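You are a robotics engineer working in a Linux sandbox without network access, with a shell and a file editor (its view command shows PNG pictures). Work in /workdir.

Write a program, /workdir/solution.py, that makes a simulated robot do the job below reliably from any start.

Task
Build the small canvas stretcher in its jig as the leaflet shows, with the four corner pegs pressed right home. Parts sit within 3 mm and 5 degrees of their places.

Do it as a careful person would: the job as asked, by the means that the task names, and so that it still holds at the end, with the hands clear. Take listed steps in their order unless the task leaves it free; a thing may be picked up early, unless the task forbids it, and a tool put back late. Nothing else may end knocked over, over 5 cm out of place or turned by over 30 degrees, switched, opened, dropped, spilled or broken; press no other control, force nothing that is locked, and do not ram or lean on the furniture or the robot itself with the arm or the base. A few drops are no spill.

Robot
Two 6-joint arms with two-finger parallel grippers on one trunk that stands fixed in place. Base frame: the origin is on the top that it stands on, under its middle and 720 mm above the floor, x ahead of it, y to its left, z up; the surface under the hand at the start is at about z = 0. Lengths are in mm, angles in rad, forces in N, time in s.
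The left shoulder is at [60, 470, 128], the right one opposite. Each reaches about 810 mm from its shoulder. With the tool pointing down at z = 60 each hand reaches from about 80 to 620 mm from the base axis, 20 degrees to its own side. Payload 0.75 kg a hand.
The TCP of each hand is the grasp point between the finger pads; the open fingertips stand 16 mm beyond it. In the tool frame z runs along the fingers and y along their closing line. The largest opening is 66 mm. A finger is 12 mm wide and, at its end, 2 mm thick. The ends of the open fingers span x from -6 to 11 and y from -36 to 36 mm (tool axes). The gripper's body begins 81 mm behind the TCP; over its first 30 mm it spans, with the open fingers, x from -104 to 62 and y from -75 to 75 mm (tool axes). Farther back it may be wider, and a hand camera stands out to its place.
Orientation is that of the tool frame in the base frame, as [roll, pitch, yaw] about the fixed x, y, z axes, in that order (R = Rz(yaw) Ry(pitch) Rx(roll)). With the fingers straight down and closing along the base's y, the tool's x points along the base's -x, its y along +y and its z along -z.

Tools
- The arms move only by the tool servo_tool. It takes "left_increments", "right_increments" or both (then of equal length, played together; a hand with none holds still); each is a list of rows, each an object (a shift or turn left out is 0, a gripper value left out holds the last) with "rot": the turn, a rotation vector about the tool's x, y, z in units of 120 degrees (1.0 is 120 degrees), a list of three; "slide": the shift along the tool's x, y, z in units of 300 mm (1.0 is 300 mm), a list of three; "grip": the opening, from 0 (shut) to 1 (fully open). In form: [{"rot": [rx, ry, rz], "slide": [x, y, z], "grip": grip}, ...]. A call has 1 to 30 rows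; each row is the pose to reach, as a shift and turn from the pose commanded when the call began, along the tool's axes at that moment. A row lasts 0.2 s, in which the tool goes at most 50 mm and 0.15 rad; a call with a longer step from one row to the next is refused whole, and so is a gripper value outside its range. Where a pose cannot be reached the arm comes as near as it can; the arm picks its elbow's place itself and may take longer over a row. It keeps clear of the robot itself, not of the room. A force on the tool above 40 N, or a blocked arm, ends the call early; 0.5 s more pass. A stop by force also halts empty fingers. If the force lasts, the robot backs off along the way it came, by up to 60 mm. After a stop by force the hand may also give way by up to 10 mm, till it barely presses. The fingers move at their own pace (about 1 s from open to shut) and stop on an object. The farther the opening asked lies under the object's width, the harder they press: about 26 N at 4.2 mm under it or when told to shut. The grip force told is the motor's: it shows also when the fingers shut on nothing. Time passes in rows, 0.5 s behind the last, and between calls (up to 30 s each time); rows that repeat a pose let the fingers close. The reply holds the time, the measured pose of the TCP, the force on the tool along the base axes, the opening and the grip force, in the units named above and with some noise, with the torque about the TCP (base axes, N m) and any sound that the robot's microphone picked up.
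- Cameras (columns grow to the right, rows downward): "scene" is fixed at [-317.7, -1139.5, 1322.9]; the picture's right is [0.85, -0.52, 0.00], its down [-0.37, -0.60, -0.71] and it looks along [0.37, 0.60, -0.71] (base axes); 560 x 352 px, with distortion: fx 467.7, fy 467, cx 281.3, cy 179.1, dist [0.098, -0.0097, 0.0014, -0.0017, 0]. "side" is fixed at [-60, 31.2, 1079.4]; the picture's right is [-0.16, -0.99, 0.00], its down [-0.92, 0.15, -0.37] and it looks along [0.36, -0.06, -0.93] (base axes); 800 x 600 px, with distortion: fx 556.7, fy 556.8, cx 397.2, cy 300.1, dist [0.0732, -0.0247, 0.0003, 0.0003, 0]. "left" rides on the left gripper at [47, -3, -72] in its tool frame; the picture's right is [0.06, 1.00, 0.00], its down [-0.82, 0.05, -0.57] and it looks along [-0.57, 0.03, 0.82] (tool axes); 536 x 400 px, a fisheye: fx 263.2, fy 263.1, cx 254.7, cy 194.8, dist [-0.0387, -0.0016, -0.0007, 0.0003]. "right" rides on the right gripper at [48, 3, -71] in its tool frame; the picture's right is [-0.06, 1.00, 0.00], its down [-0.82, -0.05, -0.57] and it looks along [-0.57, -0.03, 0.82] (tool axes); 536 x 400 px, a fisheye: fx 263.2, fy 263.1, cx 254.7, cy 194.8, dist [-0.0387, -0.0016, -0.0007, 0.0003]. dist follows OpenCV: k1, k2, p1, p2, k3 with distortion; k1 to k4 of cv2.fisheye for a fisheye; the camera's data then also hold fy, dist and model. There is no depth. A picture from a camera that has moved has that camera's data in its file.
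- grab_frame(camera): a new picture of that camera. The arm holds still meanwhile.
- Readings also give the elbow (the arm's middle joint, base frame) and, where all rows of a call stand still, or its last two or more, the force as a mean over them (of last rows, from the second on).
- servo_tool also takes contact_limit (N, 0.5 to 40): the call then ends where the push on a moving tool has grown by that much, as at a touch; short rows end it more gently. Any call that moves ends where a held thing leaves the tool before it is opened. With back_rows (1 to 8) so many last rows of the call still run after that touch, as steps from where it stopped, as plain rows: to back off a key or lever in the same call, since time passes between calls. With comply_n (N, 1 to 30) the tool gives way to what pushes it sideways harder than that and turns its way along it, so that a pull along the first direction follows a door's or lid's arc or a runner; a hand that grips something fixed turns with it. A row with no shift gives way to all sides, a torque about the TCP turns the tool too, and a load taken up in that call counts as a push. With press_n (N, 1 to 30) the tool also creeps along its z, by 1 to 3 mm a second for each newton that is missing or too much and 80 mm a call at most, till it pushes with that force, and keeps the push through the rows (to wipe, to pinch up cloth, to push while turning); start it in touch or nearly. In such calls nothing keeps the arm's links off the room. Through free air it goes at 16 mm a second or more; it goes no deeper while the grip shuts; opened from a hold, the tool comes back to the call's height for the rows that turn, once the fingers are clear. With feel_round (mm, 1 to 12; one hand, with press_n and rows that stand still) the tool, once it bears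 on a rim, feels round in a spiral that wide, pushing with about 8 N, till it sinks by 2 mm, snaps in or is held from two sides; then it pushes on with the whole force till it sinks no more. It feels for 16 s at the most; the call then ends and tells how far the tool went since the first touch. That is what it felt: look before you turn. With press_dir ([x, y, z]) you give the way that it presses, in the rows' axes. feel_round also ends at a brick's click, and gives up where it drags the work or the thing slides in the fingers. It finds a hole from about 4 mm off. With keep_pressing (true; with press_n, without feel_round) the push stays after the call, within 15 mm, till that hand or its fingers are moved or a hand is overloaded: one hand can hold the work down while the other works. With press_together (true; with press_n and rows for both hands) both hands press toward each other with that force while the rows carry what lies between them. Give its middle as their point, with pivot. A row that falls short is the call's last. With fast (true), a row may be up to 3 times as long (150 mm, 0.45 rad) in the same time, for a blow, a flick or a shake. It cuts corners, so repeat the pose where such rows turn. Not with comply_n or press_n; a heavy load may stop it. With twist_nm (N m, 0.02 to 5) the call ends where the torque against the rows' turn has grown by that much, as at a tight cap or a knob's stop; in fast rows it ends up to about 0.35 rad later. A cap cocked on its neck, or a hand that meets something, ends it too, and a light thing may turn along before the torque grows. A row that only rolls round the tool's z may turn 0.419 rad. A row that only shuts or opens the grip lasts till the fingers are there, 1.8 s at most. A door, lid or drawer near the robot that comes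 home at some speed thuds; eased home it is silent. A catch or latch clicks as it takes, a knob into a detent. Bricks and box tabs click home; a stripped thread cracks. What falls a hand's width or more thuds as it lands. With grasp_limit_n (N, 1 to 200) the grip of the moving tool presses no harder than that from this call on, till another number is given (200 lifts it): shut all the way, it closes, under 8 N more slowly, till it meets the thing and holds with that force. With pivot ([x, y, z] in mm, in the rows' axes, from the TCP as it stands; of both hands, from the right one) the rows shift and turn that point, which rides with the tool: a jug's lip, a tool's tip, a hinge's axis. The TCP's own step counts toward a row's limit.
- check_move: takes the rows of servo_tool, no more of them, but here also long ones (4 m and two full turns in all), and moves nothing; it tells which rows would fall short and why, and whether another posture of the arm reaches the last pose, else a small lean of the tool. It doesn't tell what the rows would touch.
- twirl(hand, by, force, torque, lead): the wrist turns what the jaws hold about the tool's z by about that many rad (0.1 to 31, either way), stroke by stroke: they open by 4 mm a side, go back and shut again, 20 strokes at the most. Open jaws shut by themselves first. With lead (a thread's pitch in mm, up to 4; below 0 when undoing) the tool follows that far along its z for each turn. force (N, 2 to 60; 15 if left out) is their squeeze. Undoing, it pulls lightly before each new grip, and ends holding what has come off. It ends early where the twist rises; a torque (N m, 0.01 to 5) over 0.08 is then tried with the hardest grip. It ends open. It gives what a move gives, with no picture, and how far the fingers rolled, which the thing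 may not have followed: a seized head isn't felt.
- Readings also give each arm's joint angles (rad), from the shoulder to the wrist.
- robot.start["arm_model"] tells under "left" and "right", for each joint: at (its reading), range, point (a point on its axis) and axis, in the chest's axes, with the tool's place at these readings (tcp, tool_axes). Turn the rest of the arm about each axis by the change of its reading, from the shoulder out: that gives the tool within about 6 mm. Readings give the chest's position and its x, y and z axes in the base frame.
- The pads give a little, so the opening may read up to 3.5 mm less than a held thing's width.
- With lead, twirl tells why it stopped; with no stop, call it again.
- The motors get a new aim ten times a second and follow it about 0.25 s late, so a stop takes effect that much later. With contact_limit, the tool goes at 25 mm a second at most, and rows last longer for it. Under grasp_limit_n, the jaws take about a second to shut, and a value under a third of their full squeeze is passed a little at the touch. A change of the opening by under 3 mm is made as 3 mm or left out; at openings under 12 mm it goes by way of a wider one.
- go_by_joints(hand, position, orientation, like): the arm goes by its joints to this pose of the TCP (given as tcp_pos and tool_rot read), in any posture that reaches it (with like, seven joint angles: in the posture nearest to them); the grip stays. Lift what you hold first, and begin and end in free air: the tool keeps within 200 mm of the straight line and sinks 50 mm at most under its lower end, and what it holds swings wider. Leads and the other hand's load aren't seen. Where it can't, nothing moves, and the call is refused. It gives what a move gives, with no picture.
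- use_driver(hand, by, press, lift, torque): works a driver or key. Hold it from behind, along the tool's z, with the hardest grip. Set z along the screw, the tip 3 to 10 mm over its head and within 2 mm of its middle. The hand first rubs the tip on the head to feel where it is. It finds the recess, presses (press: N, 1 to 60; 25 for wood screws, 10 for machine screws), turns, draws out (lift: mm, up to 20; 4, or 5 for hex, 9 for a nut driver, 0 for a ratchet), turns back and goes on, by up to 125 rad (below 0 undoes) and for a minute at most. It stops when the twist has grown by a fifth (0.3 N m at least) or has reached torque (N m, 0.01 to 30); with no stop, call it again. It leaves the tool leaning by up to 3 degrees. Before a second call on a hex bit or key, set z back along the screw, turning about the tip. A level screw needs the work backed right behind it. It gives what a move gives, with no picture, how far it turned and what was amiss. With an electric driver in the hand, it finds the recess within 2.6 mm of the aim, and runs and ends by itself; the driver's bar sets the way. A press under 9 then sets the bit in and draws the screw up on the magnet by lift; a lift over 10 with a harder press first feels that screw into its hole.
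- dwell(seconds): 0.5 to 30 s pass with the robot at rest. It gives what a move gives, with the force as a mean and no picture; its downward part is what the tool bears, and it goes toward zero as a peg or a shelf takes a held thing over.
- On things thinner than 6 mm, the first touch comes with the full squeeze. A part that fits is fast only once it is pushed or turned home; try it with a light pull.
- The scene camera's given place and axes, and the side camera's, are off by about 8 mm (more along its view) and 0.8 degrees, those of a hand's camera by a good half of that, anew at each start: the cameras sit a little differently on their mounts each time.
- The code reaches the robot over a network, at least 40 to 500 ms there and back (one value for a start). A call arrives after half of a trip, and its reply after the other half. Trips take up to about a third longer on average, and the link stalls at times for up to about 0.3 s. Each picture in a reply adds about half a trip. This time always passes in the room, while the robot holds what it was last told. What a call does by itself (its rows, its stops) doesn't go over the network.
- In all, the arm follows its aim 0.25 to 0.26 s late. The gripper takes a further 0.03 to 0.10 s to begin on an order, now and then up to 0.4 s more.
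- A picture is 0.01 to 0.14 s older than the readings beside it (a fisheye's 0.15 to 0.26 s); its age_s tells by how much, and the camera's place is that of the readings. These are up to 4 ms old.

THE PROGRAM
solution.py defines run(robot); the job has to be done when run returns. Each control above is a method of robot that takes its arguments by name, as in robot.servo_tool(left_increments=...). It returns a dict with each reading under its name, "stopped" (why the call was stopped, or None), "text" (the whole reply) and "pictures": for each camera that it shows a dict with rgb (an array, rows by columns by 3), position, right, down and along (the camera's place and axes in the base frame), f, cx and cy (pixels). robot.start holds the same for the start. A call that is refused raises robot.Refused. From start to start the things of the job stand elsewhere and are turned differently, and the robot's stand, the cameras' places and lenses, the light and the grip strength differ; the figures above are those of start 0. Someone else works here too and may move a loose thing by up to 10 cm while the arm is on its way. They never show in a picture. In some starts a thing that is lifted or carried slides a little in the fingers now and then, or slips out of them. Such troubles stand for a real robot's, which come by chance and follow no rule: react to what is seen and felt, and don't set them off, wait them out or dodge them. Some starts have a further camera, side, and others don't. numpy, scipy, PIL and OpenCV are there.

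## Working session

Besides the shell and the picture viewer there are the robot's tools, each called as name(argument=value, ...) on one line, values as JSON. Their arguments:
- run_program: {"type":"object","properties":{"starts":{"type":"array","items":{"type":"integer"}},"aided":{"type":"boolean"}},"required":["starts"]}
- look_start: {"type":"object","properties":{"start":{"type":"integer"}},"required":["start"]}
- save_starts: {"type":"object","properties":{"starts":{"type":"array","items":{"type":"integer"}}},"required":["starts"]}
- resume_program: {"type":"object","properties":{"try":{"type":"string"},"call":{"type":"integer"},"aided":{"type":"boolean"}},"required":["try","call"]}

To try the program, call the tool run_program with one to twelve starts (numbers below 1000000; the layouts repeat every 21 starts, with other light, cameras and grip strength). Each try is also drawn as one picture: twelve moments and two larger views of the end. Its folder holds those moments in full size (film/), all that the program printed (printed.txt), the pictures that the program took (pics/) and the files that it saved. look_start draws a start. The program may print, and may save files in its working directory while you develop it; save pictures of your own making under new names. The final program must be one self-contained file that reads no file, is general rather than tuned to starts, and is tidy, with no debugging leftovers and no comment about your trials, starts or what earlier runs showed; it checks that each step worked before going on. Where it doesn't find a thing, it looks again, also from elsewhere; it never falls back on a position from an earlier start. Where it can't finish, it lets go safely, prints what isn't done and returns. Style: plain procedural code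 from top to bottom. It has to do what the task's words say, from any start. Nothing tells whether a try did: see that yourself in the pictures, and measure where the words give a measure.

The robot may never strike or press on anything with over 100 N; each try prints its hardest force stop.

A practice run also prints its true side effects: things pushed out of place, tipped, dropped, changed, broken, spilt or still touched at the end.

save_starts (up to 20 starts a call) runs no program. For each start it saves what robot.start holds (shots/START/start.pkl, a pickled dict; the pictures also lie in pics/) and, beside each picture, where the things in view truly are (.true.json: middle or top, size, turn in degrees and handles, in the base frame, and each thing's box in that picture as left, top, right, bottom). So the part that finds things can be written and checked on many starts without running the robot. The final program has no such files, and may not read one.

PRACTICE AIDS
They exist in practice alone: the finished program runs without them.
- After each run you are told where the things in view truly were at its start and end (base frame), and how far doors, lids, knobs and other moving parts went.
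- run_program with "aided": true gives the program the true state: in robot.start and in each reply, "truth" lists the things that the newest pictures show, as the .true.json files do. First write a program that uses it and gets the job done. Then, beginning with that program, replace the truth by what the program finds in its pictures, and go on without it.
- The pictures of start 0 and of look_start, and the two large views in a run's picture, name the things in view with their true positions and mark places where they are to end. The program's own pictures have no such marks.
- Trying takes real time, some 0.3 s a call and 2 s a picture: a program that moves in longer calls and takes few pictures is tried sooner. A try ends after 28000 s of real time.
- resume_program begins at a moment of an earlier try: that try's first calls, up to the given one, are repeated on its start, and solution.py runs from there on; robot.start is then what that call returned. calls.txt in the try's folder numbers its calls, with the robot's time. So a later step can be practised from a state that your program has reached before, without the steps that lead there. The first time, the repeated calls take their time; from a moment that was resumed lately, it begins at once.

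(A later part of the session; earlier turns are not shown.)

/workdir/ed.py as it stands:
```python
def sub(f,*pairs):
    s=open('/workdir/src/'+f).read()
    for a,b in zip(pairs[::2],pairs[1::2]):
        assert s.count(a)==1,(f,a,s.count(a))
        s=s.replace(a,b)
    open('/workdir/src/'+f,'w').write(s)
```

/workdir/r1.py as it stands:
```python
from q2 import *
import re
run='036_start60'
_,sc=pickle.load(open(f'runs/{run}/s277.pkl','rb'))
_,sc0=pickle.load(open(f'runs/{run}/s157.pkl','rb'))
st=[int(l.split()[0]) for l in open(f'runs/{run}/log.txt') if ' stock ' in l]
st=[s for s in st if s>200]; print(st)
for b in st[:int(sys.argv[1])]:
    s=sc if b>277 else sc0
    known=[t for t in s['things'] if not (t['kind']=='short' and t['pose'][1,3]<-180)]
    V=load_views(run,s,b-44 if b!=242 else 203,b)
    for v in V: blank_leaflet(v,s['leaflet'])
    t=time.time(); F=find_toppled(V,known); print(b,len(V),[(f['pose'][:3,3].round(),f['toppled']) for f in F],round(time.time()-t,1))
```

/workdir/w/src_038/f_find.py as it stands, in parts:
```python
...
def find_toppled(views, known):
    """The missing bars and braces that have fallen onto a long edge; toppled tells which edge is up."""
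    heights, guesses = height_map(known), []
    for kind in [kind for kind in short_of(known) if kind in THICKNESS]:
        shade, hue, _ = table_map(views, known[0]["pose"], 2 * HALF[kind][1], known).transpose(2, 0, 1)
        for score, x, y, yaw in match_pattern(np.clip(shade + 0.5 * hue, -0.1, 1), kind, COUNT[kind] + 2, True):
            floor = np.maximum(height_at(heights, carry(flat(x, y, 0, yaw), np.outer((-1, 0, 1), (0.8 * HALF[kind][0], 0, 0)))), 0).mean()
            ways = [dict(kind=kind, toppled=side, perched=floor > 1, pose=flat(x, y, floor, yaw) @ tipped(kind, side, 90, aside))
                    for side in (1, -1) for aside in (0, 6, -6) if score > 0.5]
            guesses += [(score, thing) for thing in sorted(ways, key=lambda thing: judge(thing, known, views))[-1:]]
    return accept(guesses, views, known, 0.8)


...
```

```bash
cd /workdir; cat src/i_pick.py src/j_seat.py; cat q2.py
```

```text
# ---------------------------------------------------------------- taking a part and setting it down

def radius_of(arm):
    return np.linalg.norm(tool_now(arm)[:2, 3] - SHOULDER[arm["hand"]][:2])


def dip(robot, arm, depth):
    """Lower the tool by the shoulder alone: friction holds the other joints just as they are."""
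    aims = np.tile(arm["aim"], (int(depth / 2) + 4, 1))
    aims[:, 1] = resting_aim(arm)[1] + DRAG[1] + np.minimum(np.arange(len(aims)) * 2, depth) / radius_of(arm)
    play(robot, arm, aims)


def load_miss(arm, goal):
    """How far the load is from a goal: its shift and turn along the base's axes."""
    T = tool_now(arm) @ arm["grip"]
    return np.r_[T[:3, 3] - goal[:3, 3], turn_of(T[:3, :3] @ goal[:3, :3].T)]


def way_out(scene, arm, T):
    """The least level shift of the tool that takes its load from under the rim of the arm's base."""
    axis, load = SHOULDER[arm["hand"]][:2], dict(kind=arm["load"]["kind"], pose=T @ arm["grip"])
    cloud = obstacles(scene, arm["load"])
    cloud = cloud[np.linalg.norm(cloud[:, :2] - axis, axis=1) > 110]
    for length, heading in itertools.product(range(0, 70, 8), np.arange(24) * np.pi / 12):
        shift = about_z(heading) @ (length, 0, 0)
        if (np.linalg.norm((hull_points(load) + shift)[:, :2] - axis, axis=1).min() > 130
                and (not length or clearance(pose(shift) @ T, arm["opening"], cloud, load_of(arm)) > 3)):
            return shift
    return np.zeros(3)


def pick(robot, scene, move):
    """From over a part: look at it, come near and look again, take it and lift it."""
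    thing, arm = move["thing"], move["arm"]
    relative = inverse(thing["pose"]) @ move["pick"]
    look_at_resting(robot, scene, arm, thing, 4)
    for _ in range(2):
        near = raised(thing["pose"] @ relative, 24)
        go_straight(robot, arm, near, 0.4, move["opening"])
        settle(robot, arm, near, 2)
        look_at_resting(robot, scene, arm, thing, 2, True)
        target = thing["pose"] @ relative
        LOG("near", tool_now(arm)[:3, 3] - target[:3, 3])
        if np.linalg.norm(tool_now(arm)[:2, 3] - target[:2, 3]) < 3:
            break
    go_straight(robot, arm, target, 0.2)
    LOG("at grasp", tool_now(arm)[:3, 3] - target[:3, 3], FORCE(arm))
    depth = tool_now(arm)[2, 3] - target[2, 3] + 1.5 * is_lying(thing)  # round a lying peg the fingertips rest on the table
    if depth > 0.8:
        dip(robot, arm, depth)
    if tool_now(arm)[2, 3] > target[2, 3] + 4:
        raise Setback(f"the fingers do not get down round the {NAME[thing['kind']]}")
    arm.update(width=move["width"], mishaps=0)
    set_fingers(robot, arm, 0)
    LOG("closed", tool_now(arm)[:3, 3] - target[:3, 3], FORCE(arm), arm["opening"])
    check_hold(arm)
    arm["grip"] = arm["taken"] = grip_after(thing, tool_now(arm), move["width"])
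    arm["load"] = thing
    shift = way_out(scene, arm, raised(target, 8))
    if shift.any():
        LOG("WAY OUT", shift)
        go_straight(robot, arm, raised(target, 8), 0.1)
        target = pose(shift) @ target
        go_straight(robot, arm, raised(target, 8), 0.15)
    go_straight(robot, arm, raised(target, 25), 0.15)
    go_straight(robot, arm, above(scene, arm, target, 95))
    LOG("lifted", FORCE(arm), arm["opening"])
    look_at_load(robot, scene, arm)


def carry_over(robot, scene, arm, goal, entry):
    """Carry the load to high over its goal, and see that it can still be put there; gives the opening for letting go."""
    travel(robot, scene, arm, above(scene, arm, goal @ inverse(arm["grip"]), entry + 60))
    look_at_load(robot, scene, arm)
    put, cloud = goal @ inverse(arm["grip"]), obstacles(scene, arm["load"])
    if clearance(put, arm["width"] + 2, cloud) < 0 or strain(arm, put) == np.inf:
        raise Setback(f"the {NAME[arm['load']['kind']]} has shifted too far in the fingers")
    return (opening_for(put, arm["width"], cloud) or [arm["width"] + 5])[0]


def let_go(robot, scene, arm, opening):
    """Stop pushing, open the fingers and draw the hand up clear."""
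    play(robot, arm, [resting_aim(arm)] * 2)
    set_fingers(robot, arm, opening)
    thing, arm["load"] = arm["load"], None
    if thing.get("toppled"):  # it leans on the lower finger till that is drawn back
        thing.update(pose=once_let_go(thing, thing["pose"]), toppled=0)
        go_straight(robot, arm, tool_now(arm) @ pose((0, 0, -22)), 0.2)
    start = tool_now(arm)
    go_straight(robot, arm, raised(start, 25), 0.2)
    go_straight(robot, arm, raised(start, HOVER))
    set_fingers(robot, arm, widest(scene, tool_now(arm), opening))


def touch_down(robot, arm, goal):
    """Lower the load until what is under it holds the hand up."""
    for _ in range(8):
        height = load_miss(arm, goal)[2]
        depth = np.clip(height + 4, 4, 14)
        dip(robot, arm, depth)
        LOG("set down", load_miss(arm, goal) * D6, FORCE(arm))
        if load_miss(arm, goal)[2] > height - depth + 2.5:
            break


def set_down(robot, scene, arm, goal):
    """Rest the load at a stopover."""
    thing = arm["load"]
    leaving = carry_over(robot, scene, arm, goal, 10)
    for height in (25, 9):
        go_straight(robot, arm, raised(goal, height) @ inverse(arm["grip"]), 0.3)
        settle(robot, arm, raised(goal, height) @ inverse(arm["grip"]))
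        look_at_load(robot, scene, arm)
    touch_down(robot, arm, goal)
    thing.update(pose=pose(load_miss(arm, goal)[:3] * (1, 1, 0)) @ goal, perched=False)
    let_go(robot, scene, arm, leaving)
    look_at_resting(robot, scene, arm, thing, 3)


def lay_aside(robot, scene, arm):
    """Put the load on a free spot of the table by feel alone."""
    thing = arm["load"]
    cloud = obstacles(scene, thing)
    plan = planner_for(thing, [arm], cloud)
    spots = [T for lying in (True, False) for _, T in stopovers(scene, thing, cloud, lying)]
    move = next(filter(None, (plan([T], 63 * DEG) for T in spots)), None)
    goal = move["goal"] if move else tool_now(arm) @ arm["grip"]
    if move:
        travel(robot, scene, arm, above(scene, arm, move["put"], 70))
        go_straight(robot, arm, raised(move["put"], 25), 0.2)
    touch_down(robot, arm, goal if move else raised(goal, -goal[2, 3]))
    thing["pose"] = tool_now(arm) @ arm["grip"]
    forget(scene, thing)
    let_go(robot, scene, arm, arm["width"] + 12)


# ---------------------------------------------------------------- seating a part

# How high over its seat a part first meets what guides it, and how far from its middle.
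ENTRY = dict(long=17.5, short=17.5, cross=18, peg=18, brace=16)
SPAN = dict(long=100, short=80, cross=80, peg=0, brace=42)
BEARERS = dict(peg=("short",), brace=("long", "short"))
# Where a part that does not sink is tried next: millimetres along the camera's heading, which a picture tells least well.
SEEK = (0, 1.5, -1.5, 3, -3)
# A wiggle of all joints but the shoulder, row by row, in dead bands.
WIGGLE = DEAD_BAND * np.sin(np.arange(22)[:, None] * (1.1, 0, 1.1, 1.1, 1.1, 1.7) + np.pi / 2 * np.array((0, 0, 1, 0, 1, 0)))


def as_seen(scene, kind, place):
    """A peg's or a brace's place, moved along with the bars under it as the last picture showed them."""
    spot = place[:3, 3]
    shifts = [carry(bar["seen"] @ inverse(bar["pose"]), spot) - spot for bar in scene["things"]
              if bar["kind"] in BEARERS.get(kind, ()) and bar.get("seated") and distance_to(bar, spot) < 20]
    return pose(np.mean(shifts, 0)) @ place if shifts else place


def line_up(robot, scene, arm, place):
    """Hold the load just over its seat, so that a dip of the shoulder takes it in; gives the seat as it was seen."""
    kind = arm["load"]["kind"]
    for step in range(10):
        goal = as_seen(scene, kind, place)
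        entering = raised(goal, ENTRY[kind]) @ inverse(arm["grip"])
        mouth = pose((*goal[:2, 3], 46 if kind == "brace" else 30))
        miss = step_of(inverse(mouth) @ tool_now(arm) @ inverse(entering) @ mouth)
        slopes = joint_slopes(arm["hand"], joints_now(arm), inverse(entering) @ mouth)
        after_dip = np.eye(6) - np.outer(slopes[:, 1] / slopes[2, 1], np.eye(6)[2])
        left = after_dip @ miss
        aside = np.linalg.norm(left[[0, 1, 5]] * (1, 1, SPAN[kind]))
        LOG("line up", step, left * D6, "height", miss[2], "goal", goal[:3, 3] - place[:3, 3])
        if aside > 3.5 or np.linalg.norm(left[3:5]) > 1.3 * DEG or not 1 < miss[2] < 30:
            q = joints_for(arm["hand"], entering) - np.eye(6)[1] * (9 if 1 < miss[2] < 30 else 18) / radius_of(arm)
            go_straight(robot, arm, tool_pose(arm["hand"], q), 0.3)
            settle(robot, arm, tool_pose(arm["hand"], q))
        elif miss[2] > 13:
            dip(robot, arm, miss[2] - 7)
        elif aside > (0.65 if kind in ("peg", "brace") else 0.9) + 0.07 * step and step < 8:
            trim = np.linalg.solve((after_dip @ slopes)[[0, 1, 5], 3:], -0.8 * left[[0, 1, 5]])
            shake(robot, arm, arm["aim"] + np.r_[0, 0, 0, trim], DEAD_BAND * (0, 0, 0, 1, 1, 1))
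        else:
            return goal
        look_at_load(robot, scene, arm)
    raise Setback(f"the {NAME[kind]} could not be lined up")


def work_in(robot, arm, goal):
    """Dip the load into its guides, then wiggle it down to its seat; where it stays up, ease off and try beside that."""
    kind = arm["load"]["kind"]
    dip(robot, arm, load_miss(arm, goal)[2] - ENTRY[kind] + 5 + 6 * (kind == "peg"))
    LOG("poke", load_miss(arm, goal) * D6, FORCE(arm))
    heading, shift, before, stalls = unit(tool_now(arm)[:3, 0] * (1, 1, 0)), np.zeros(3), np.inf, 0
    while (miss := load_miss(arm, goal))[2] > 1.2:
        stalled, before = miss[2] > before - 1.5, min(before, miss[2])
        if stalled and stalls == len(SEEK):
            break
        if stalled:
            shift, stalls = SEEK[stalls] * heading + 0.5 * (shift - miss[:3]) * (1, 1, 0), stalls + 1
        q = joints_for(arm["hand"], pose(shift) @ raised(goal, max(miss[2] - 5, 0)) @ inverse(arm["grip"]))
        pushing = aim_for(arm, q) + lead_for(arm, q, 2.5) + 0.6 * DEAD_BAND * np.eye(6)[1]
        easing = pushing - stalled * np.eye(6)[1] * (2 * DEAD_BAND[1] + 5 / radius_of(arm))
        play(robot, arm, [*(np.linspace(easing, pushing, len(WIGGLE)) + (1.25 + 0.3 * stalled) * WIGGLE), pushing, pushing])
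        LOG("wiggle", stalls, load_miss(arm, goal) * D6, FORCE(arm))


def put_in(robot, scene, arm, place):
    """Put the load into its place in the jig and let go of it."""
    thing = arm["load"]
    kind = thing["kind"]
    for _ in range(3):
        leaving = carry_over(robot, scene, arm, place, ENTRY[kind])
        goal = line_up(robot, scene, arm, place)
        work_in(robot, arm, raised(goal, 6 * (kind == "peg")))
        if kind == "peg" and load_miss(arm, goal)[2] < 10:
            thing["pose"] = raised(place, max(load_miss(arm, goal)[2], 5))
        else:
            look_at_load(robot, scene, arm)
        LOG("in?", step_of(inverse(place) @ thing["pose"]) * D6)
        if lies_in(thing, place):
            let_go(robot, scene, arm, leaving)
            return
        go_straight(robot, arm, raised(tool_now(arm), 45), 0.2)
    raise Setback(f"the {NAME[kind]} does not go in")


def look_at_seat(robot, scene, arm, thing, place):
    """Whether a part that is no longer held is seen in its place."""
    spread = np.diag([0.8, 0.8, 1.2, 0.06, 0.06, 0.01] if thing["kind"] == "peg" else [2, 2, 2, 0.02, 0.02, 0.02]) ** 2
    sure = observe(scene, arm, take_view(robot, arm), thing, spread, (10, 7, 5, 3, 2))
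    LOG("seated?", step_of(inverse(place) @ thing["pose"]) * D6)
    return sure >= SURE and lies_in(thing, place)


def press_home(robot, arm, peg, place):
    """Press a peg down with the shut fingertips, rocking it if it is cocked in its hole, and note how far it went."""
    top, T = carry(peg["pose"], (0, 0, 18 * np.sign(peg["pose"][2, 2]))), tool_now(arm)
    T[:3, 3] += np.r_[top[:2], place[2, 3] + 18] - carry(T, (2.5 - np.clip(20 * T[2, 0], -4, 4), 0, 16))
    proud = top[2] - place[2, 3] - 18
    go_straight(robot, arm, raised(T, proud + 9), 0.3, 0)
    settle(robot, arm, raised(T, proud + 9), 1.5)
    dip(robot, arm, tool_now(arm)[2, 3] - T[2, 3] - proud + 3)
    LOG("touch", tool_now(arm)[:3, 3] - T[:3, 3], FORCE(arm))
    q = joints_for(arm["hand"], T)
    pushing, rocking, resting = (aim_for(arm, q) + lead_for(arm, q, force) for force in (26, 15, 4))
    play(robot, arm, [*np.linspace(arm["aim"], pushing, 14), pushing, pushing, pushing])
    if tool_now(arm)[2, 3] > T[2, 3] + 2.5:
        LOG("rock", tool_now(arm)[:3, 3] - T[:3, 3], FORCE(arm))
        play(robot, arm, [*np.linspace(pushing, resting, 5), *(np.linspace(resting, rocking, len(WIGGLE)) + 2 * WIGGLE)])
        LOG("rocked", tool_now(arm)[:3, 3] - T[:3, 3], FORCE(arm))
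        play(robot, arm, [*(np.linspace(rocking, pushing, len(WIGGLE)) + np.linspace(2, 0, len(WIGGLE))[:, None] * WIGGLE), pushing, pushing])
    peg["pose"] = raised(place, max(tool_now(arm)[2, 3] - T[2, 3], 0))
    LOG("press", tool_now(arm)[:3, 3] - T[:3, 3], FORCE(arm))
    play(robot, arm, np.linspace(arm["aim"], resting, 5))
    go_straight(robot, arm, raised(T, proud + 10), 0.2)
    go_straight(robot, arm, raised(T, 32), 0.3)
    set_fingers(robot, arm, FULL_OPENING)


def make_sure(robot, scene, arm, thing, place):
    """See that a part has stayed in its place. Press a peg home, and once more unless it was heard to snap in."""
    seated = look_at_seat(robot, scene, arm, thing, place)
    for _ in range(2 * (thing["kind"] == "peg")):
        press_home(robot, arm, thing, place)
        seated = look_at_seat(robot, scene, arm, thing, place) and thing["pose"][2, 3] < place[2, 3] + 2
        if seated and arm["snapped"]:
            break
    if not seated:
        forget(scene, thing)
        raise Setback(f"the {NAME[thing['kind']]} did not stay in its seat")
    thing.update(pose=place, seen=place, seated=True, perched=False)
from dev import *
import dev
from PIL import Image
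dev.LOG=lambda *a,view=None: print(*a)
def load_view(f,arm,opening):
    J=json.load(open(f[:-4]+'.json')); J['rgb']=np.array(Image.open(f).convert('RGB'))
    view=make_view(J)
    cam=pose(J['position'],np.array([J['right'],J['down'],J['along']]).T); tool=cam@inverse(arm['drawn_mount']); read=joints_for(arm['hand'],tool)
    view.update(read=read,opening=opening); return place_view(arm,view)
def load_views(run,sc,a,b,anch=True):
    V=[]
    calls=[int(l.split()[0]) for l in open(f'runs/{run}/calls.txt') if 'grab_frame' in l]
    fs=[f for f in sorted(glob.glob(f'runs/{run}/pics/*.png'),key=lambda f:int(os.path.basename(f).split('_')[0])) if '/000_' not in f]
    assert len(calls)==len(fs),(len(calls),len(fs))
    for n,f in zip(calls,fs):
        h=os.path.basename(f)[:-4].split('_')[1]
        if a<=int(n)<=b and h in HANDS:
            v=load_view(f,sc['arms'][HANDS.index(h)],66); v['n']=int(n)
            if anch: anchor(v,[t for t in sc['things'] if t.get('seated')])
            V.append(v)
    return V
if __name__=='__main__':
    _,sc=pickle.load(open('runs/026_start28/s374.pkl','rb'))
    V=load_views('026_start28',sc,378,419); print([v['n'] for v in V])
    known=sc['things']
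    M=table_map(V,known[0]['pose'],36,known,(PLATE,WOOD,CHERRY))
    M=np.nan_to_num(M,nan=-1)[100:320,250:470]
    ims=[np.dstack([np.uint8(np.clip(M[...,k]*80+100,0,255))]*3) for k in (0,1)]
    mont([cv2.resize(m,None,fx=2,fy=2) for m in ims]+[draw(v,1) for v in V[:2]],'w/m.png',2,1.5)
    print(find_pegs(V,known,[0,12,30],[]))
    lf=find_leaflet(V,known[0]['pose']); print(lf)
    for v in V: blank_leaflet(v,lf)
    print(find_pegs(V,known,[0,12,30],sc['lost']))
    mont([np.uint8(draw(v,1)*(0.4+0.6*(v['room']>2))[...,None]) for v in V],'w/m.png',4,0.8)
def modern(sc):
    jig=sc['things'][0]['pose']
    if 'leaflet' not in sc: sc['leaflet']=np.array([jig[0,3]+161,sc['room'][:1116,1].mean(),0])
    if np.shape(sc['leaflet'])==(3,): sc['leaflet']=pose(sc['leaflet'],jig[:3,:3])
    sc['room']=room_points(jig,sc['leaflet']); return sc
```

```bash
cd /workdir; PYTHONPATH=. python3 - <<'E'
from ed import sub
sub('f_find.py','for aside in (0, 6, -6) if score > 0.5]','for aside in (0, 6, -6) if score > 0.7]')
E
./mk.sh; python3 r1.py 6; python3 mont.py w/m.png 2 1.3 runs/038_start67/v041.jpg runs/038_start77/v046.jpg; grep -n -B6 -A6 "SETBACK" runs/038_start67/log.txt | cut -c1-220 | head -40
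```

```text
[202, 242, 327, 371, 415, 461, 505, 557, 598, 643, 694, 735, 779, 830, 871, 915, 966, 1006, 1050, 1101, 1141, 1186, 1237, 1277, 1322, 1373, 1414, 1460, 1511, 1551, 1595, 1646, 1686, 1730, 1782, 1822, 1866, 1918, 1969, 2011, 2055]
short 0.96 [ 337. -217.   15.] 0.99
202 12 [(array([ 337., -217.,   15.]), 1)] 5.2
short 0.98 [ 336. -216.   15.] 0.92
242 12 [(array([ 336., -216.,   15.]), 1)] 5.4
short 1.0 [ 336. -217.   15.] 0.97
327 12 [(array([ 336., -217.,   15.]), 1)] 3.5
short 1.02 [ 336. -218.   15.] 0.9
371 13 [(array([ 336., -218.,   15.]), 1)] 4.4
short 0.99 [ 336. -217.   15.] 0.96
415 13 [(array([ 336., -217.,   15.]), 1)] 8.4
short 0.94 [ 336. -217.   15.] 0.99
461 12 [(array([ 336., -217.,   15.]), -1)] 6.3
134-223 436 at grasp [ 0.69 -0.57  0.24] [ 2.6 -0.4 -0.8]
135-224 438 closed [0.58 0.01 0.13] [ 0.2 -0.3  0.1] 29.40
136-226 443 lifted [ 3.5  0.3 -1.5] 29.40
137-227 443 observe cross cr:121/0.68/0.21 cam [0. 0. 0. 0. 0. 0.] thing [ 0.62 -0.01  0.37 -0.02  0.02 -0.11] #41
138-227 443 LOAD SEARCH 0.39 0.39 [ 0.62 -0.01  0.37 -0.02  0.02 -0.11]
139-227 443 observe cross cr:123/0.70/0.21 cam [0. 0. 0. 0. 0. 0.] thing [ 0.24  0.   -0.   -0.01  0.02  0.  ] #42
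140:227 443 SETBACK the cross bar is not seen in the fingers
141-232 453 MOVE cross left [369.78 443.38 166.42] [335.11   1.42  12.  ] True 0 0 0.51
142-236 462 observe cross cr:118/0.97/1.00 sh:162/0.98/0.96 sh:172/0.98/0.96 cam [-0.21 -1.03 -0.63 -0.01 -0.05  0.03] thing [ 0.13  0.39 -0.51  0.2  -0.   -0.06] #43
143-236 462 line up 0 [-2.47  3.66  0.    5.68  3.08 -0.03] height 60.32 goal [0. 0. 0.]
144-238 468 SAG left [-1.04  0.71  1.02 -0.    1.37  2.08] [ 0.67 24.18 18.88 -0.26 -1.68  0.09] 3.57
145-239 468 observe cross cr:119/0.96/1.00 sh:51/1.00/1.00 sh:80/1.00/1.00 lo:42/0.81/1.00 cam [-0.27 -0.77 -0.02  0.01  0.08 -0.15] thing [ 0.02  0.26 -0.87  0.16  0.02  0.17] #44
146-239 468 line up 1 [-0.59  1.34  0.    0.01  0.07  0.27] height 14.60 goal [0. 0. 0.]
```

View /workdir/w/m.png

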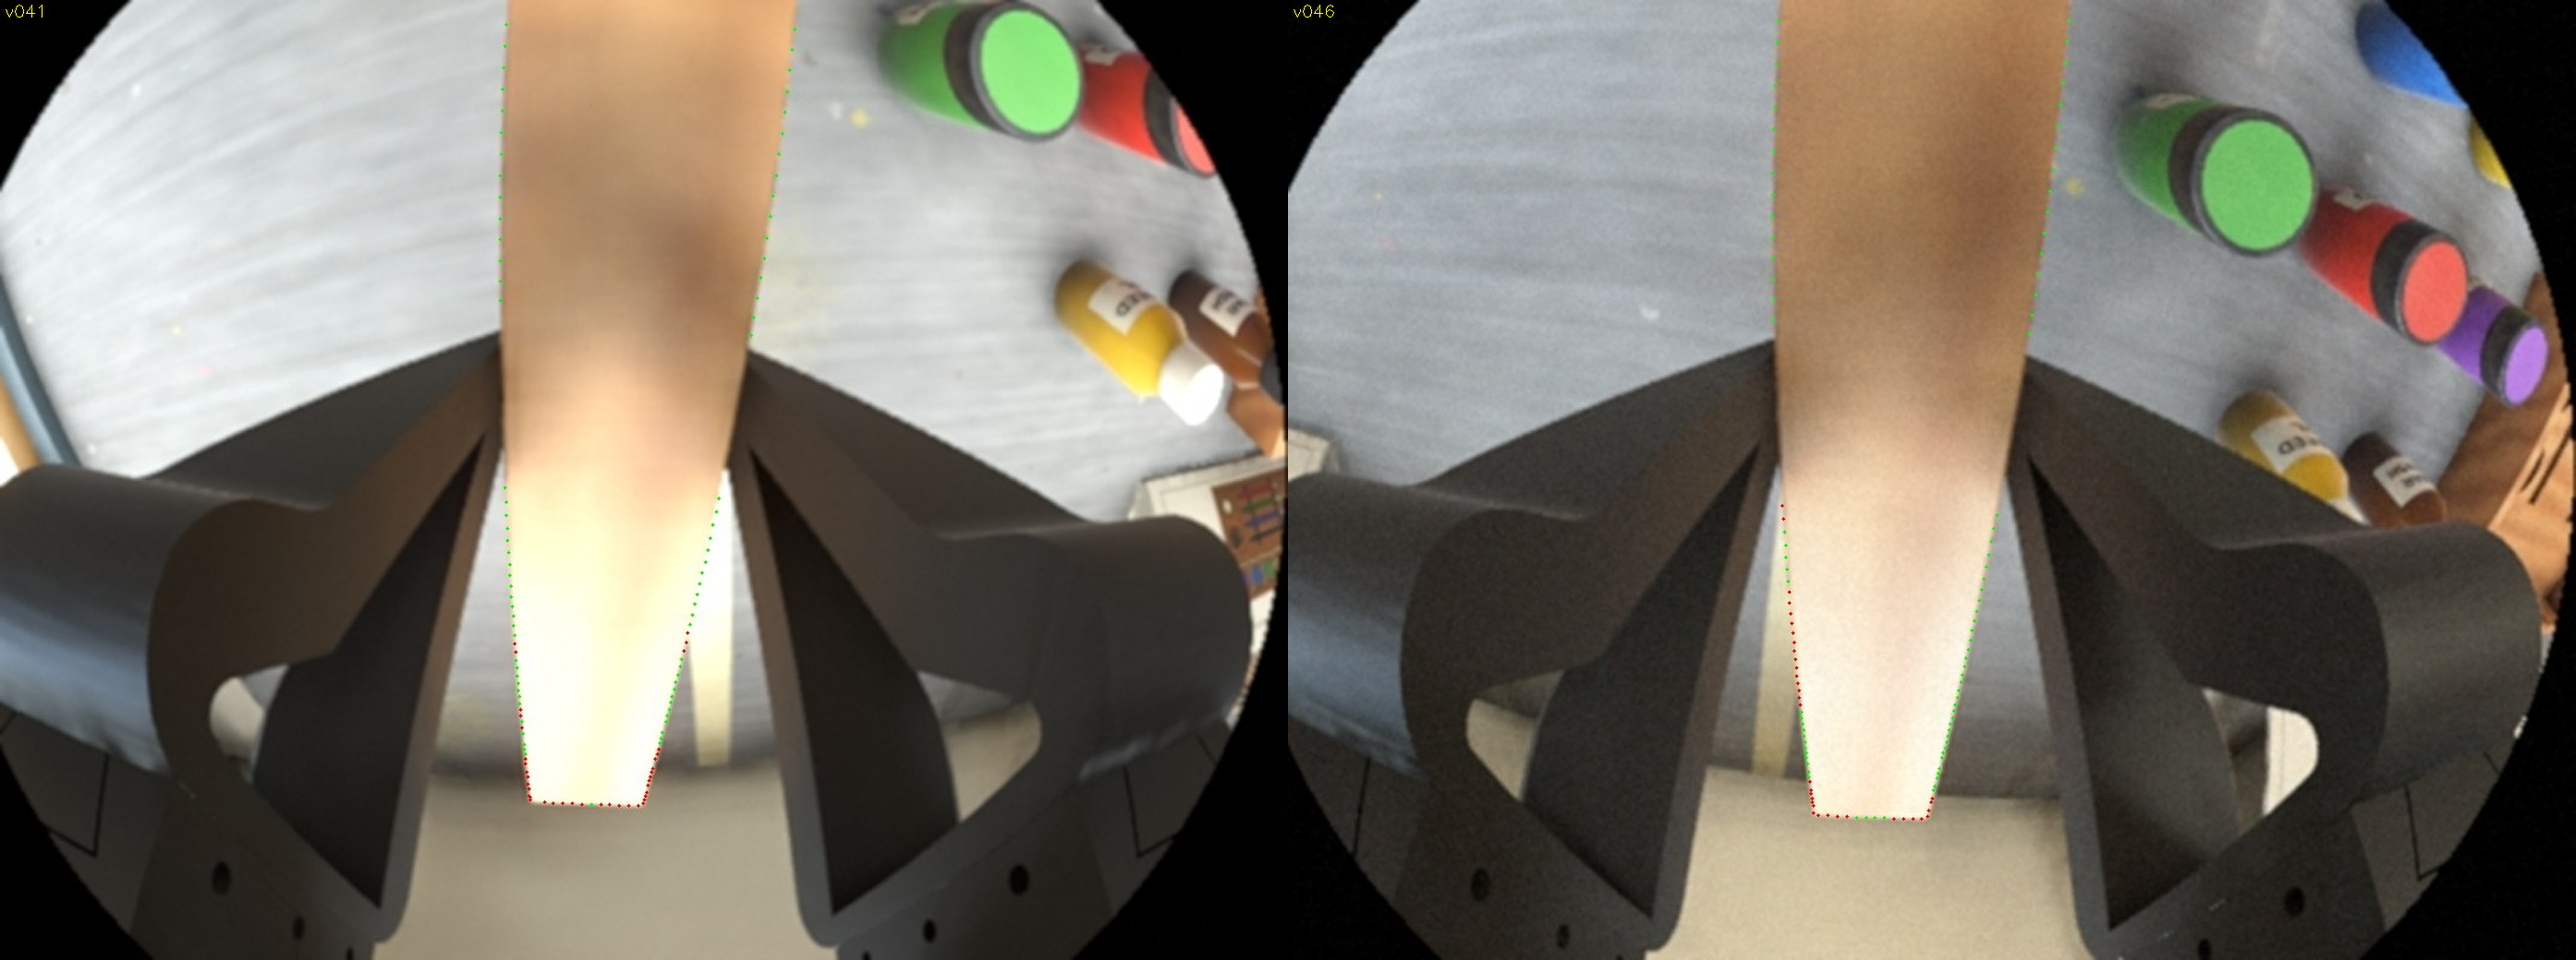

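```bash
cd /workdir; cat src/a_geom.py src/b_shapes.py src/c_edges.py
```

```text
import contextlib
import itertools
import re

import cv2
import numpy as np
from scipy.linalg import block_diag
from scipy.optimize import least_squares, linprog
from scipy.spatial import cKDTree
from scipy.spatial.transform import Rotation

HANDS = ("left", "right")
UP = np.array([0.0, 0.0, 1.0])
DEG = np.pi / 180


# ---------------------------------------------------------------- poses (4 x 4, mm)

def pose(place=(0, 0, 0), axes=None):
    T = np.eye(4)
    T[:3, 3] = place
    if axes is not None:
        T[:3, :3] = axes
    return T


def turn(vector):
    return cv2.Rodrigues(np.array(vector, float))[0]


def turn_of(axes):
    return Rotation.from_matrix(axes).as_rotvec()


def flat(x, y, z=0.0, yaw=0.0):
    return pose((x, y, z), turn((0, 0, yaw)))


def yaw_of(T):
    return np.arctan2(T[1, 0], T[0, 0])


def wrap(angle, period=2 * np.pi):
    return (angle + period / 2) % period - period / 2


def inverse(T):
    return pose(-T[:3, :3].T @ T[:3, 3], T[:3, :3].T)


def carry(T, points):
    return np.asarray(points, float) @ T[:3, :3].T + T[:3, 3]


def nudge(step):
    return pose(step[:3], turn(step[3:]))


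def step_of(T):
    return np.r_[T[:3, 3], turn_of(T[:3, :3])]


def unit(v):
    return v / np.maximum(np.linalg.norm(v, axis=-1, keepdims=True), 1e-9)


# ---------------------------------------------------------------- shapes of the kit and the fingers

TABLE, PLATE, WOOD, WALNUT, BORE, CHERRY, PEG = range(7)
# Rough shade and hue (log of brightness, log of red over blue) of each paint on an upward and on a sideways face.
TINT = np.array([[(0, 0), (0, 0)], [(0, -0.6), (-1.0, -0.4)], [(1.1, 1.0), (0.2, 1.4)], [(-0.3, 0.9), (-1.3, 1.0)],
                 [(-0.6, 1.1), (-0.6, 1.1)], [(0.6, 1.4), (-0.2, 1.7)], [(-0.4, 0.9), (-0.4, 0.9)]])


def box(x0, x1, y0, y1, z0, z1, paint):
    (x0, x1), (y0, y1) = sorted((x0, x1)), sorted((y0, y1))
    return [(x0, y0), (x1, y0), (x1, y1), (x0, y1)], z0, z1, paint


def make_shape(prisms=(), rods=(), bores=()):
    """Upright prisms, upright rods (x, y, radius, z0, z1, paint) and the mouths of bores (x, y, radius, z)."""
    solids, points, tangents = [], [], []
    ring = np.arange(24) * np.pi / 12
    ring = np.c_[np.cos(ring), np.sin(ring)]
    rounds = [((x, y) + 1.004 * r * ring, z0, z1, paint) for x, y, r, z0, z1, paint in rods]
    for number, (corners, z0, z1, paint) in enumerate(list(prisms) + rounds):
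        corners = np.array(corners, float)
        ahead = np.roll(corners, -1, 0)
        out = unit(ahead - corners) @ [[0, -1], [1, 0]]
        normals = np.r_[np.c_[out, 0 * out[:, 0]], [UP, -UP]]
        offsets = np.r_[(out * corners).sum(1), z1, -z0]
        faces = np.round(normals @ (310, 73, 17) + offsets * 7.3) * 8 + paint
        if number >= len(prisms):
            faces[:-2] = faces[0]
        middle = np.r_[corners.mean(0), (z0 + z1) / 2]
        radius = np.hypot(np.linalg.norm(corners - middle[:2], axis=1).max(), (z1 - z0) / 2)
        solids.append((normals, offsets, faces, paint, middle, radius))
        for a, b in zip(corners, ahead) if number < len(prisms) else ():
            for start, end in (((*a, z0), (*b, z0)), ((*a, z1), (*b, z1)), ((*a, z0), (*a, z1))):
                along = np.subtract(end, start)
                count = max(2, round(np.linalg.norm(along) / 2.5))
                points.append(start + np.outer((np.arange(count) + 0.5) / count, along))
                tangents.append(np.tile(unit(along), (count, 1)))
    for x, y, r, z in [(x, y, r, z) for x, y, r, z0, z1, _ in rods for z in (z0, z1)] + list(bores):
        points.append(np.c_[(x, y) + r * ring, np.full(len(ring), z)])
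        tangents.append(np.c_[-ring[:, 1], ring[:, 0], np.zeros(len(ring))])
    return dict(solids=solids, prisms=list(prisms) + rounds, rods=list(rods), bores=list(bores),
                points=np.concatenate(points), tangents=np.concatenate(tangents))


def make_peg(bevel=1.15):
    """A peg: a rod with both ends bevelled."""
    shape = make_shape([], [(0, 0, 5, bevel - 18, 18 - bevel, PEG)])
    normals, offsets, faces, paint, middle, radius = shape["solids"][0]
    slants = np.concatenate([unit(normals[:-2] + end) for end in (UP, -UP)])
    shape["solids"] = [(np.r_[normals, slants], np.r_[offsets[:-2], 18, 18, np.full(len(slants), (23.02 - bevel) / np.sqrt(2))],
                        np.r_[faces, np.full(len(slants), faces[0])], paint, middle, radius + 1)]
    shape["points"] = np.r_[shape["points"], shape["points"] * (1 - bevel / 5, 1 - bevel / 5, 18 / (18 - bevel))]
    shape["tangents"] = np.tile(shape["tangents"], (2, 1))
    return shape


def make_kit():
    """The jig and the parts, each in its own axes: x along it, z up from its foot (a peg: along z, from its middle)."""
    ends, corners = (-1, 1), [(a, b) for a in (-1, 1) for b in (-1, 1)]
    jig = [box(-137.5, 137.5, -167.5, 167.5, 0, 12, PLATE)]
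    for a, b in corners:
        jig += [box(a * 120.5, a * 133.7, b * 116, b * 163.7, 12, 29.5, WALNUT),
                box(a * 86, a * 120.5, b * 150.5, b * 163.7, 12, 29.5, WALNUT),
                box(a * 77.2, a * 89.4, b * 85, b * 111.7, 12, 22, WALNUT)]
    return dict(
        jig=make_shape(jig),
        long=make_shape([box(-150, 150, -15, 15, 0, 9, WOOD)] + [box(a * 15.4, a * 119.5, -15, 15, 9, 18, WOOD) for a in ends],
                        [(a * 75, 0, 3.9, 18, 34, WOOD) for a in ends], [(a * 135, 0, 5.4, 9) for a in ends]),
        short=make_shape([box(-120, 120, -15, 15, 9, 18, WOOD), box(-89.5, 89.5, -15, 15, 0, 9, WOOD)],
                         [(a * 45, 0, 3.9, 18, 34, WOOD) for a in ends], [(a * 105, 0, 5.4, 18) for a in ends]),
        cross=make_shape([box(-120, 120, -15, 15, 9, 18, CHERRY), box(-89.5, 89.5, -15, 15, 0, 9, CHERRY)]),
        brace=make_shape([([(-75.6, -12), (75.6, -12), (51.6, 12), (-51.6, 12)], 0, 12, WOOD)], [],
                         [(a * 42.43, 0, 4.4, 12) for a in ends]),
        block=make_shape([box(-75, 75, -18, 18, 0, 18, WOOD)], [], [(x, 0, 5.6, 18) for x in (-60, -20, 20, 60)]),
        peg=make_peg())


KIT = make_kit()


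# ---------------------------------------------------------------- pictures

def to_pixels(lens, points):
    fx, fy, cx, cy, k = lens
    r = np.maximum(np.hypot(points[..., 0], points[..., 1]), 1e-9)
    angle = np.arctan2(r, points[..., 2])
    scale = angle * np.polyval([k[3], k[2], k[1], k[0], 1], angle ** 2) / r
    return np.stack([fx * points[..., 0] * scale + cx, fy * points[..., 1] * scale + cy], -1)


def to_rays(lens, pixels):
    fx, fy, cx, cy, k = lens
    x, y = (pixels[..., 0] - cx) / fx, (pixels[..., 1] - cy) / fy
    angle = r = np.maximum(np.hypot(x, y), 1e-9)
    for _ in range(5):
        angle = r / np.polyval([k[3], k[2], k[1], k[0], 1], angle ** 2)
    return np.stack([x / r * np.sin(angle), y / r * np.sin(angle), np.cos(angle)], -1)


def sample(image, pixels):
    """The image at these pixels (rows by columns by 2)."""
    return cv2.remap(image, pixels.astype(np.float32), None, cv2.INTER_LINEAR, borderMode=cv2.BORDER_REPLICATE)


def make_view(picture):
    """A hand camera's picture as shade, hue and ruddiness, and as brightness and red less blue in linear light.

    Ruddiness tells walnut from the table and the pale wood, in warm sunlight as in cold shadow.
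    """
    rgb = np.asarray(picture["rgb"], np.float32)
    lens = (picture["f"], picture["fy"], picture["cx"], picture["cy"], list(picture["dist"]))
    light = cv2.GaussianBlur((rgb / 255) ** 2.2, (0, 0), 0.7)
    red, bright, blue = light[..., 0], light @ np.float32([0.3, 0.55, 0.15]), light[..., 2]
    shade, hue = np.log(bright + 0.01), np.log((red + 0.01) / (blue + 0.01))
    ruddy = np.log(light + 0.005) @ np.float32([1, -1.5, 0.5])
    return dict(rgb=rgb, lens=lens, shade=shade, hue=hue, ruddy=ruddy, colour=np.dstack([shade, hue, ruddy]),
                tint=np.dstack([shade, hue, bright, red - blue]))


def finger_outline(opening, side):
    """A finger's outline as its hand's camera sees it (tool axes): from the knuckle over the tip to the root."""
    return (np.array([(14.55, 17.6, -20), (7.43, 1.9, 16), (7.43, 0, 16), (-2.43, 0, 16), (-11.15, 2.4, -8),
                      (-21.1, 5.15, -35), (-32, 8.2, -65)]) + (0, opening / 2, 0)) * (1, side, 1)


def fill_outline(image, lens, corners):
    """Blank the image within an outline that is given in the camera's axes."""
    line = np.concatenate([np.linspace(a, b, 24) for a, b in zip(corners, corners[1:])])
    cv2.fillPoly(image, [np.int32(np.round(to_pixels(lens, line)))], 0)


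def mark_room(view, mount, opening):
    """For each pixel, how far it is from the gripper and from the rim of the lens."""
    rows, columns = view["rgb"].shape[:2]
    free = np.zeros((rows, columns), np.uint8)
    cv2.circle(free, np.int32(view["lens"][2:4]), int(0.98 * view["lens"][0]), 1, -1)
    free[[0, -1]] = free[:, [0, -1]] = 0
    outlines = [np.array([(-17, -150, -60), (-17, 0, -60), (-17, 150, -60), (-17, 150, -120), (-17, -150, -120)])]
    for side in (-1, 1):
        line = finger_outline(opening, side)
        outlines.append(np.r_[line[:1] + [(0, 150 * side, 0), (0, 12 * side, 0)], line, line[-1:] + (0, 150 * side, 0)])
    for line in outlines:
        fill_outline(free, view["lens"], carry(inverse(mount), line))
    view["room"] = cv2.distanceTransform(free, cv2.DIST_L2, 3)


def cast(view, rays, bodies):
    """What a view's rays meet first among bodies (shape, pose in the camera): depth, body, face, paint, sideways."""
    depth = np.full(len(rays), 1e5)
    body, face = np.full(len(rays), -1), np.zeros(len(rays))
    paint, sideways = np.full(len(rays), TABLE), np.zeros(len(rays), int)
    for number, (shape, T) in enumerate(bodies):
        eye, ways = -T[:3, :3].T @ T[:3, 3], rays @ T[:3, :3]
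        for normals, offsets, faces, colour, middle, radius in shape["solids"]:
            gap = np.linalg.norm(middle - eye)
            near = np.flatnonzero(ways @ (middle - eye) > (np.sqrt(gap ** 2 - radius ** 2) if gap > radius else -gap))
            if not len(near):
                continue
            slope = ways[near] @ normals.T + 1e-12
            reach = (offsets - normals @ eye) / slope
            entries = np.where(slope < 0, reach, -1e9)
            side, entry = entries.argmax(1), entries.max(1)
            met = (entry > 0) & (entry < np.where(slope > 0, reach, 1e9).min(1)) & (entry < depth[near] - 1e-6)
            near, side = near[met], side[met]
            depth[near], body[near], face[near], paint[near] = entry[met], number, faces[side], colour
            sideways[near] = np.abs(normals[side] @ (view["camera"] @ T)[2, :3]) < 0.8
        mine = np.flatnonzero(body == number)
        spots = eye + ways[mine] * depth[mine, None]
        for x, y, r, z in shape["bores"]:
            inside = mine[(np.hypot(spots[:, 0] - x, spots[:, 1] - y) < r) & (np.abs(spots[:, 2] - z) < 0.01)]
            face[inside], paint[inside] = 0.5, BORE
    return depth, body, face, paint, sideways


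def edge_points(shape, T):
    """The shape's edges, with the flanks of its rods as the camera sees them."""
    points, tangents = [shape["points"]], [shape["tangents"]]
    eye = inverse(T)[:3, 3]
    for x, y, r, z0, z1, _ in shape["rods"]:
        gap = np.hypot(eye[0] - x, eye[1] - y)
        heights = np.arange(z0 + 0.75, z1, 1.5)
        for sign in (-1, 1) if gap > 1.5 * r else ():
            angle = np.arctan2(eye[1] - y, eye[0] - x) + sign * np.arccos(r / gap)
            points.append(np.outer(heights, UP) + (x + r * np.cos(angle), y + r * np.sin(angle), 0))
            tangents.append(np.tile(UP, (len(heights), 1)))
    return np.concatenate(points), np.concatenate(tangents)


def clear_edges(view, bodies, wanted, clear=3.0):
    """Points on the wanted bodies' edges that lie in plain sight, with the step in tint to expect across each."""
    lens, found = view["lens"], []
    for number in wanted:
        shape, T = bodies[number]
        points, tangents = edge_points(shape, T)
        seen = carry(T, points)
        pixels = to_pixels(lens, seen)
        along = to_pixels(lens, seen + tangents @ T[:3, :3].T) - pixels
        keep = (sample(view["room"], pixels[None])[0] > 4.5) & (seen[:, 2] > 5) & (np.linalg.norm(along, axis=1) > 0.15)
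        found.append(np.c_[np.full(len(points), number), points, pixels, unit(along) @ [[0, 1], [-1, 0]],
                           np.linalg.norm(seen, axis=1), np.abs(tangents[:, np.ptp(points, axis=0).argmax()])][keep])
    found = np.concatenate(found)
    pixels, across = found[:, 4:6], found[:, 6:8]
    probes = pixels + across * np.array([-clear, -0.4, 0.4, clear])[:, None, None]
    depth, body, face, paint, sideways = (a.reshape(4, -1) for a in cast(view, to_rays(lens, probes).reshape(-1, 3), bodies))
    same = (body[1:] == body[:-1]) & (face[1:] == face[:-1])
    own = (body[1:3] == found[:, 0]) & (np.abs(depth[1:3] - found[:, 8]) < 3 + 0.015 * found[:, 8])
    contrast = TINT[paint[2], sideways[2]] - TINT[paint[1], sideways[1]]
    dark = np.isin(paint, (PEG, BORE))
    plain = same | (dark[1:] & dark[:-1])
    keep = np.flatnonzero(plain[0] & ~same[1] & plain[2] & own.any(0) & (np.abs(contrast).max(1) > 0.3))
    cells = np.c_[found[keep, 0], np.floor(pixels[keep] / 2.5)]
    keep = keep[np.unique(cells, axis=0, return_index=True)[1]]
    return dict(body=found[keep, 0].astype(int), point=found[keep, 1:4], pixel=pixels[keep], across=across[keep],
                contrast=contrast[keep], crease=(paint[1] == paint[2])[keep], crosswise=found[keep, 9] < 0.8)


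def edge_peaks(view, pixels, across, contrast, reach):
    """The three best steps across each edge point: how far off (pixels), and how strong in the way expected."""
    offsets = np.arange(-2 * np.ceil(reach) - 4, 2 * np.ceil(reach) + 5) / 2
    line = pixels[:, None] + across[:, None] * offsets[:, None]
    aside = (across @ [[0, -1], [1, 0]])[:, None]
    profile = sum(sample(view["tint"], line + k * aside) for k in (-1, 0, 1)) / 3
    steep = np.linalg.norm(profile[:, 3:-1, 2:] - profile[:, 1:-3, 2:], axis=2)
    before, peak, after = steep[:, :-2], steep[:, 1:-1], steep[:, 2:]
    where = offsets[3:-3] + 0.25 * (before - after) / np.minimum(before - 2 * peak + after, -1e-6)
    rise = ((profile[:, 6:, :2] - profile[:, :-6, :2]) * (1, 1.5) * unit(contrast)[:, None]).sum(2)
    strength = np.where((peak > before) & (peak >= after) & (np.abs(where) <= reach), np.maximum(rise, 0), 0)
    best = np.argsort(-strength, axis=1)[:, :3]
    return np.take_along_axis(where, best, 1), np.take_along_axis(strength, best, 1)


def edge_slopes(lens, T, points, across):
    """Pixels of a body's points, and how they move across their edges with a small step of that body."""
    seen = carry(T, points)
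    pixels = to_pixels(lens, seen)
    push = np.stack([((to_pixels(lens, seen + 0.01 * axis) - pixels) * across).sum(1) / 0.01
                     for axis in T[:3, :3].T], 1)
    return pixels, np.c_[push, np.cross(points, push)]
```

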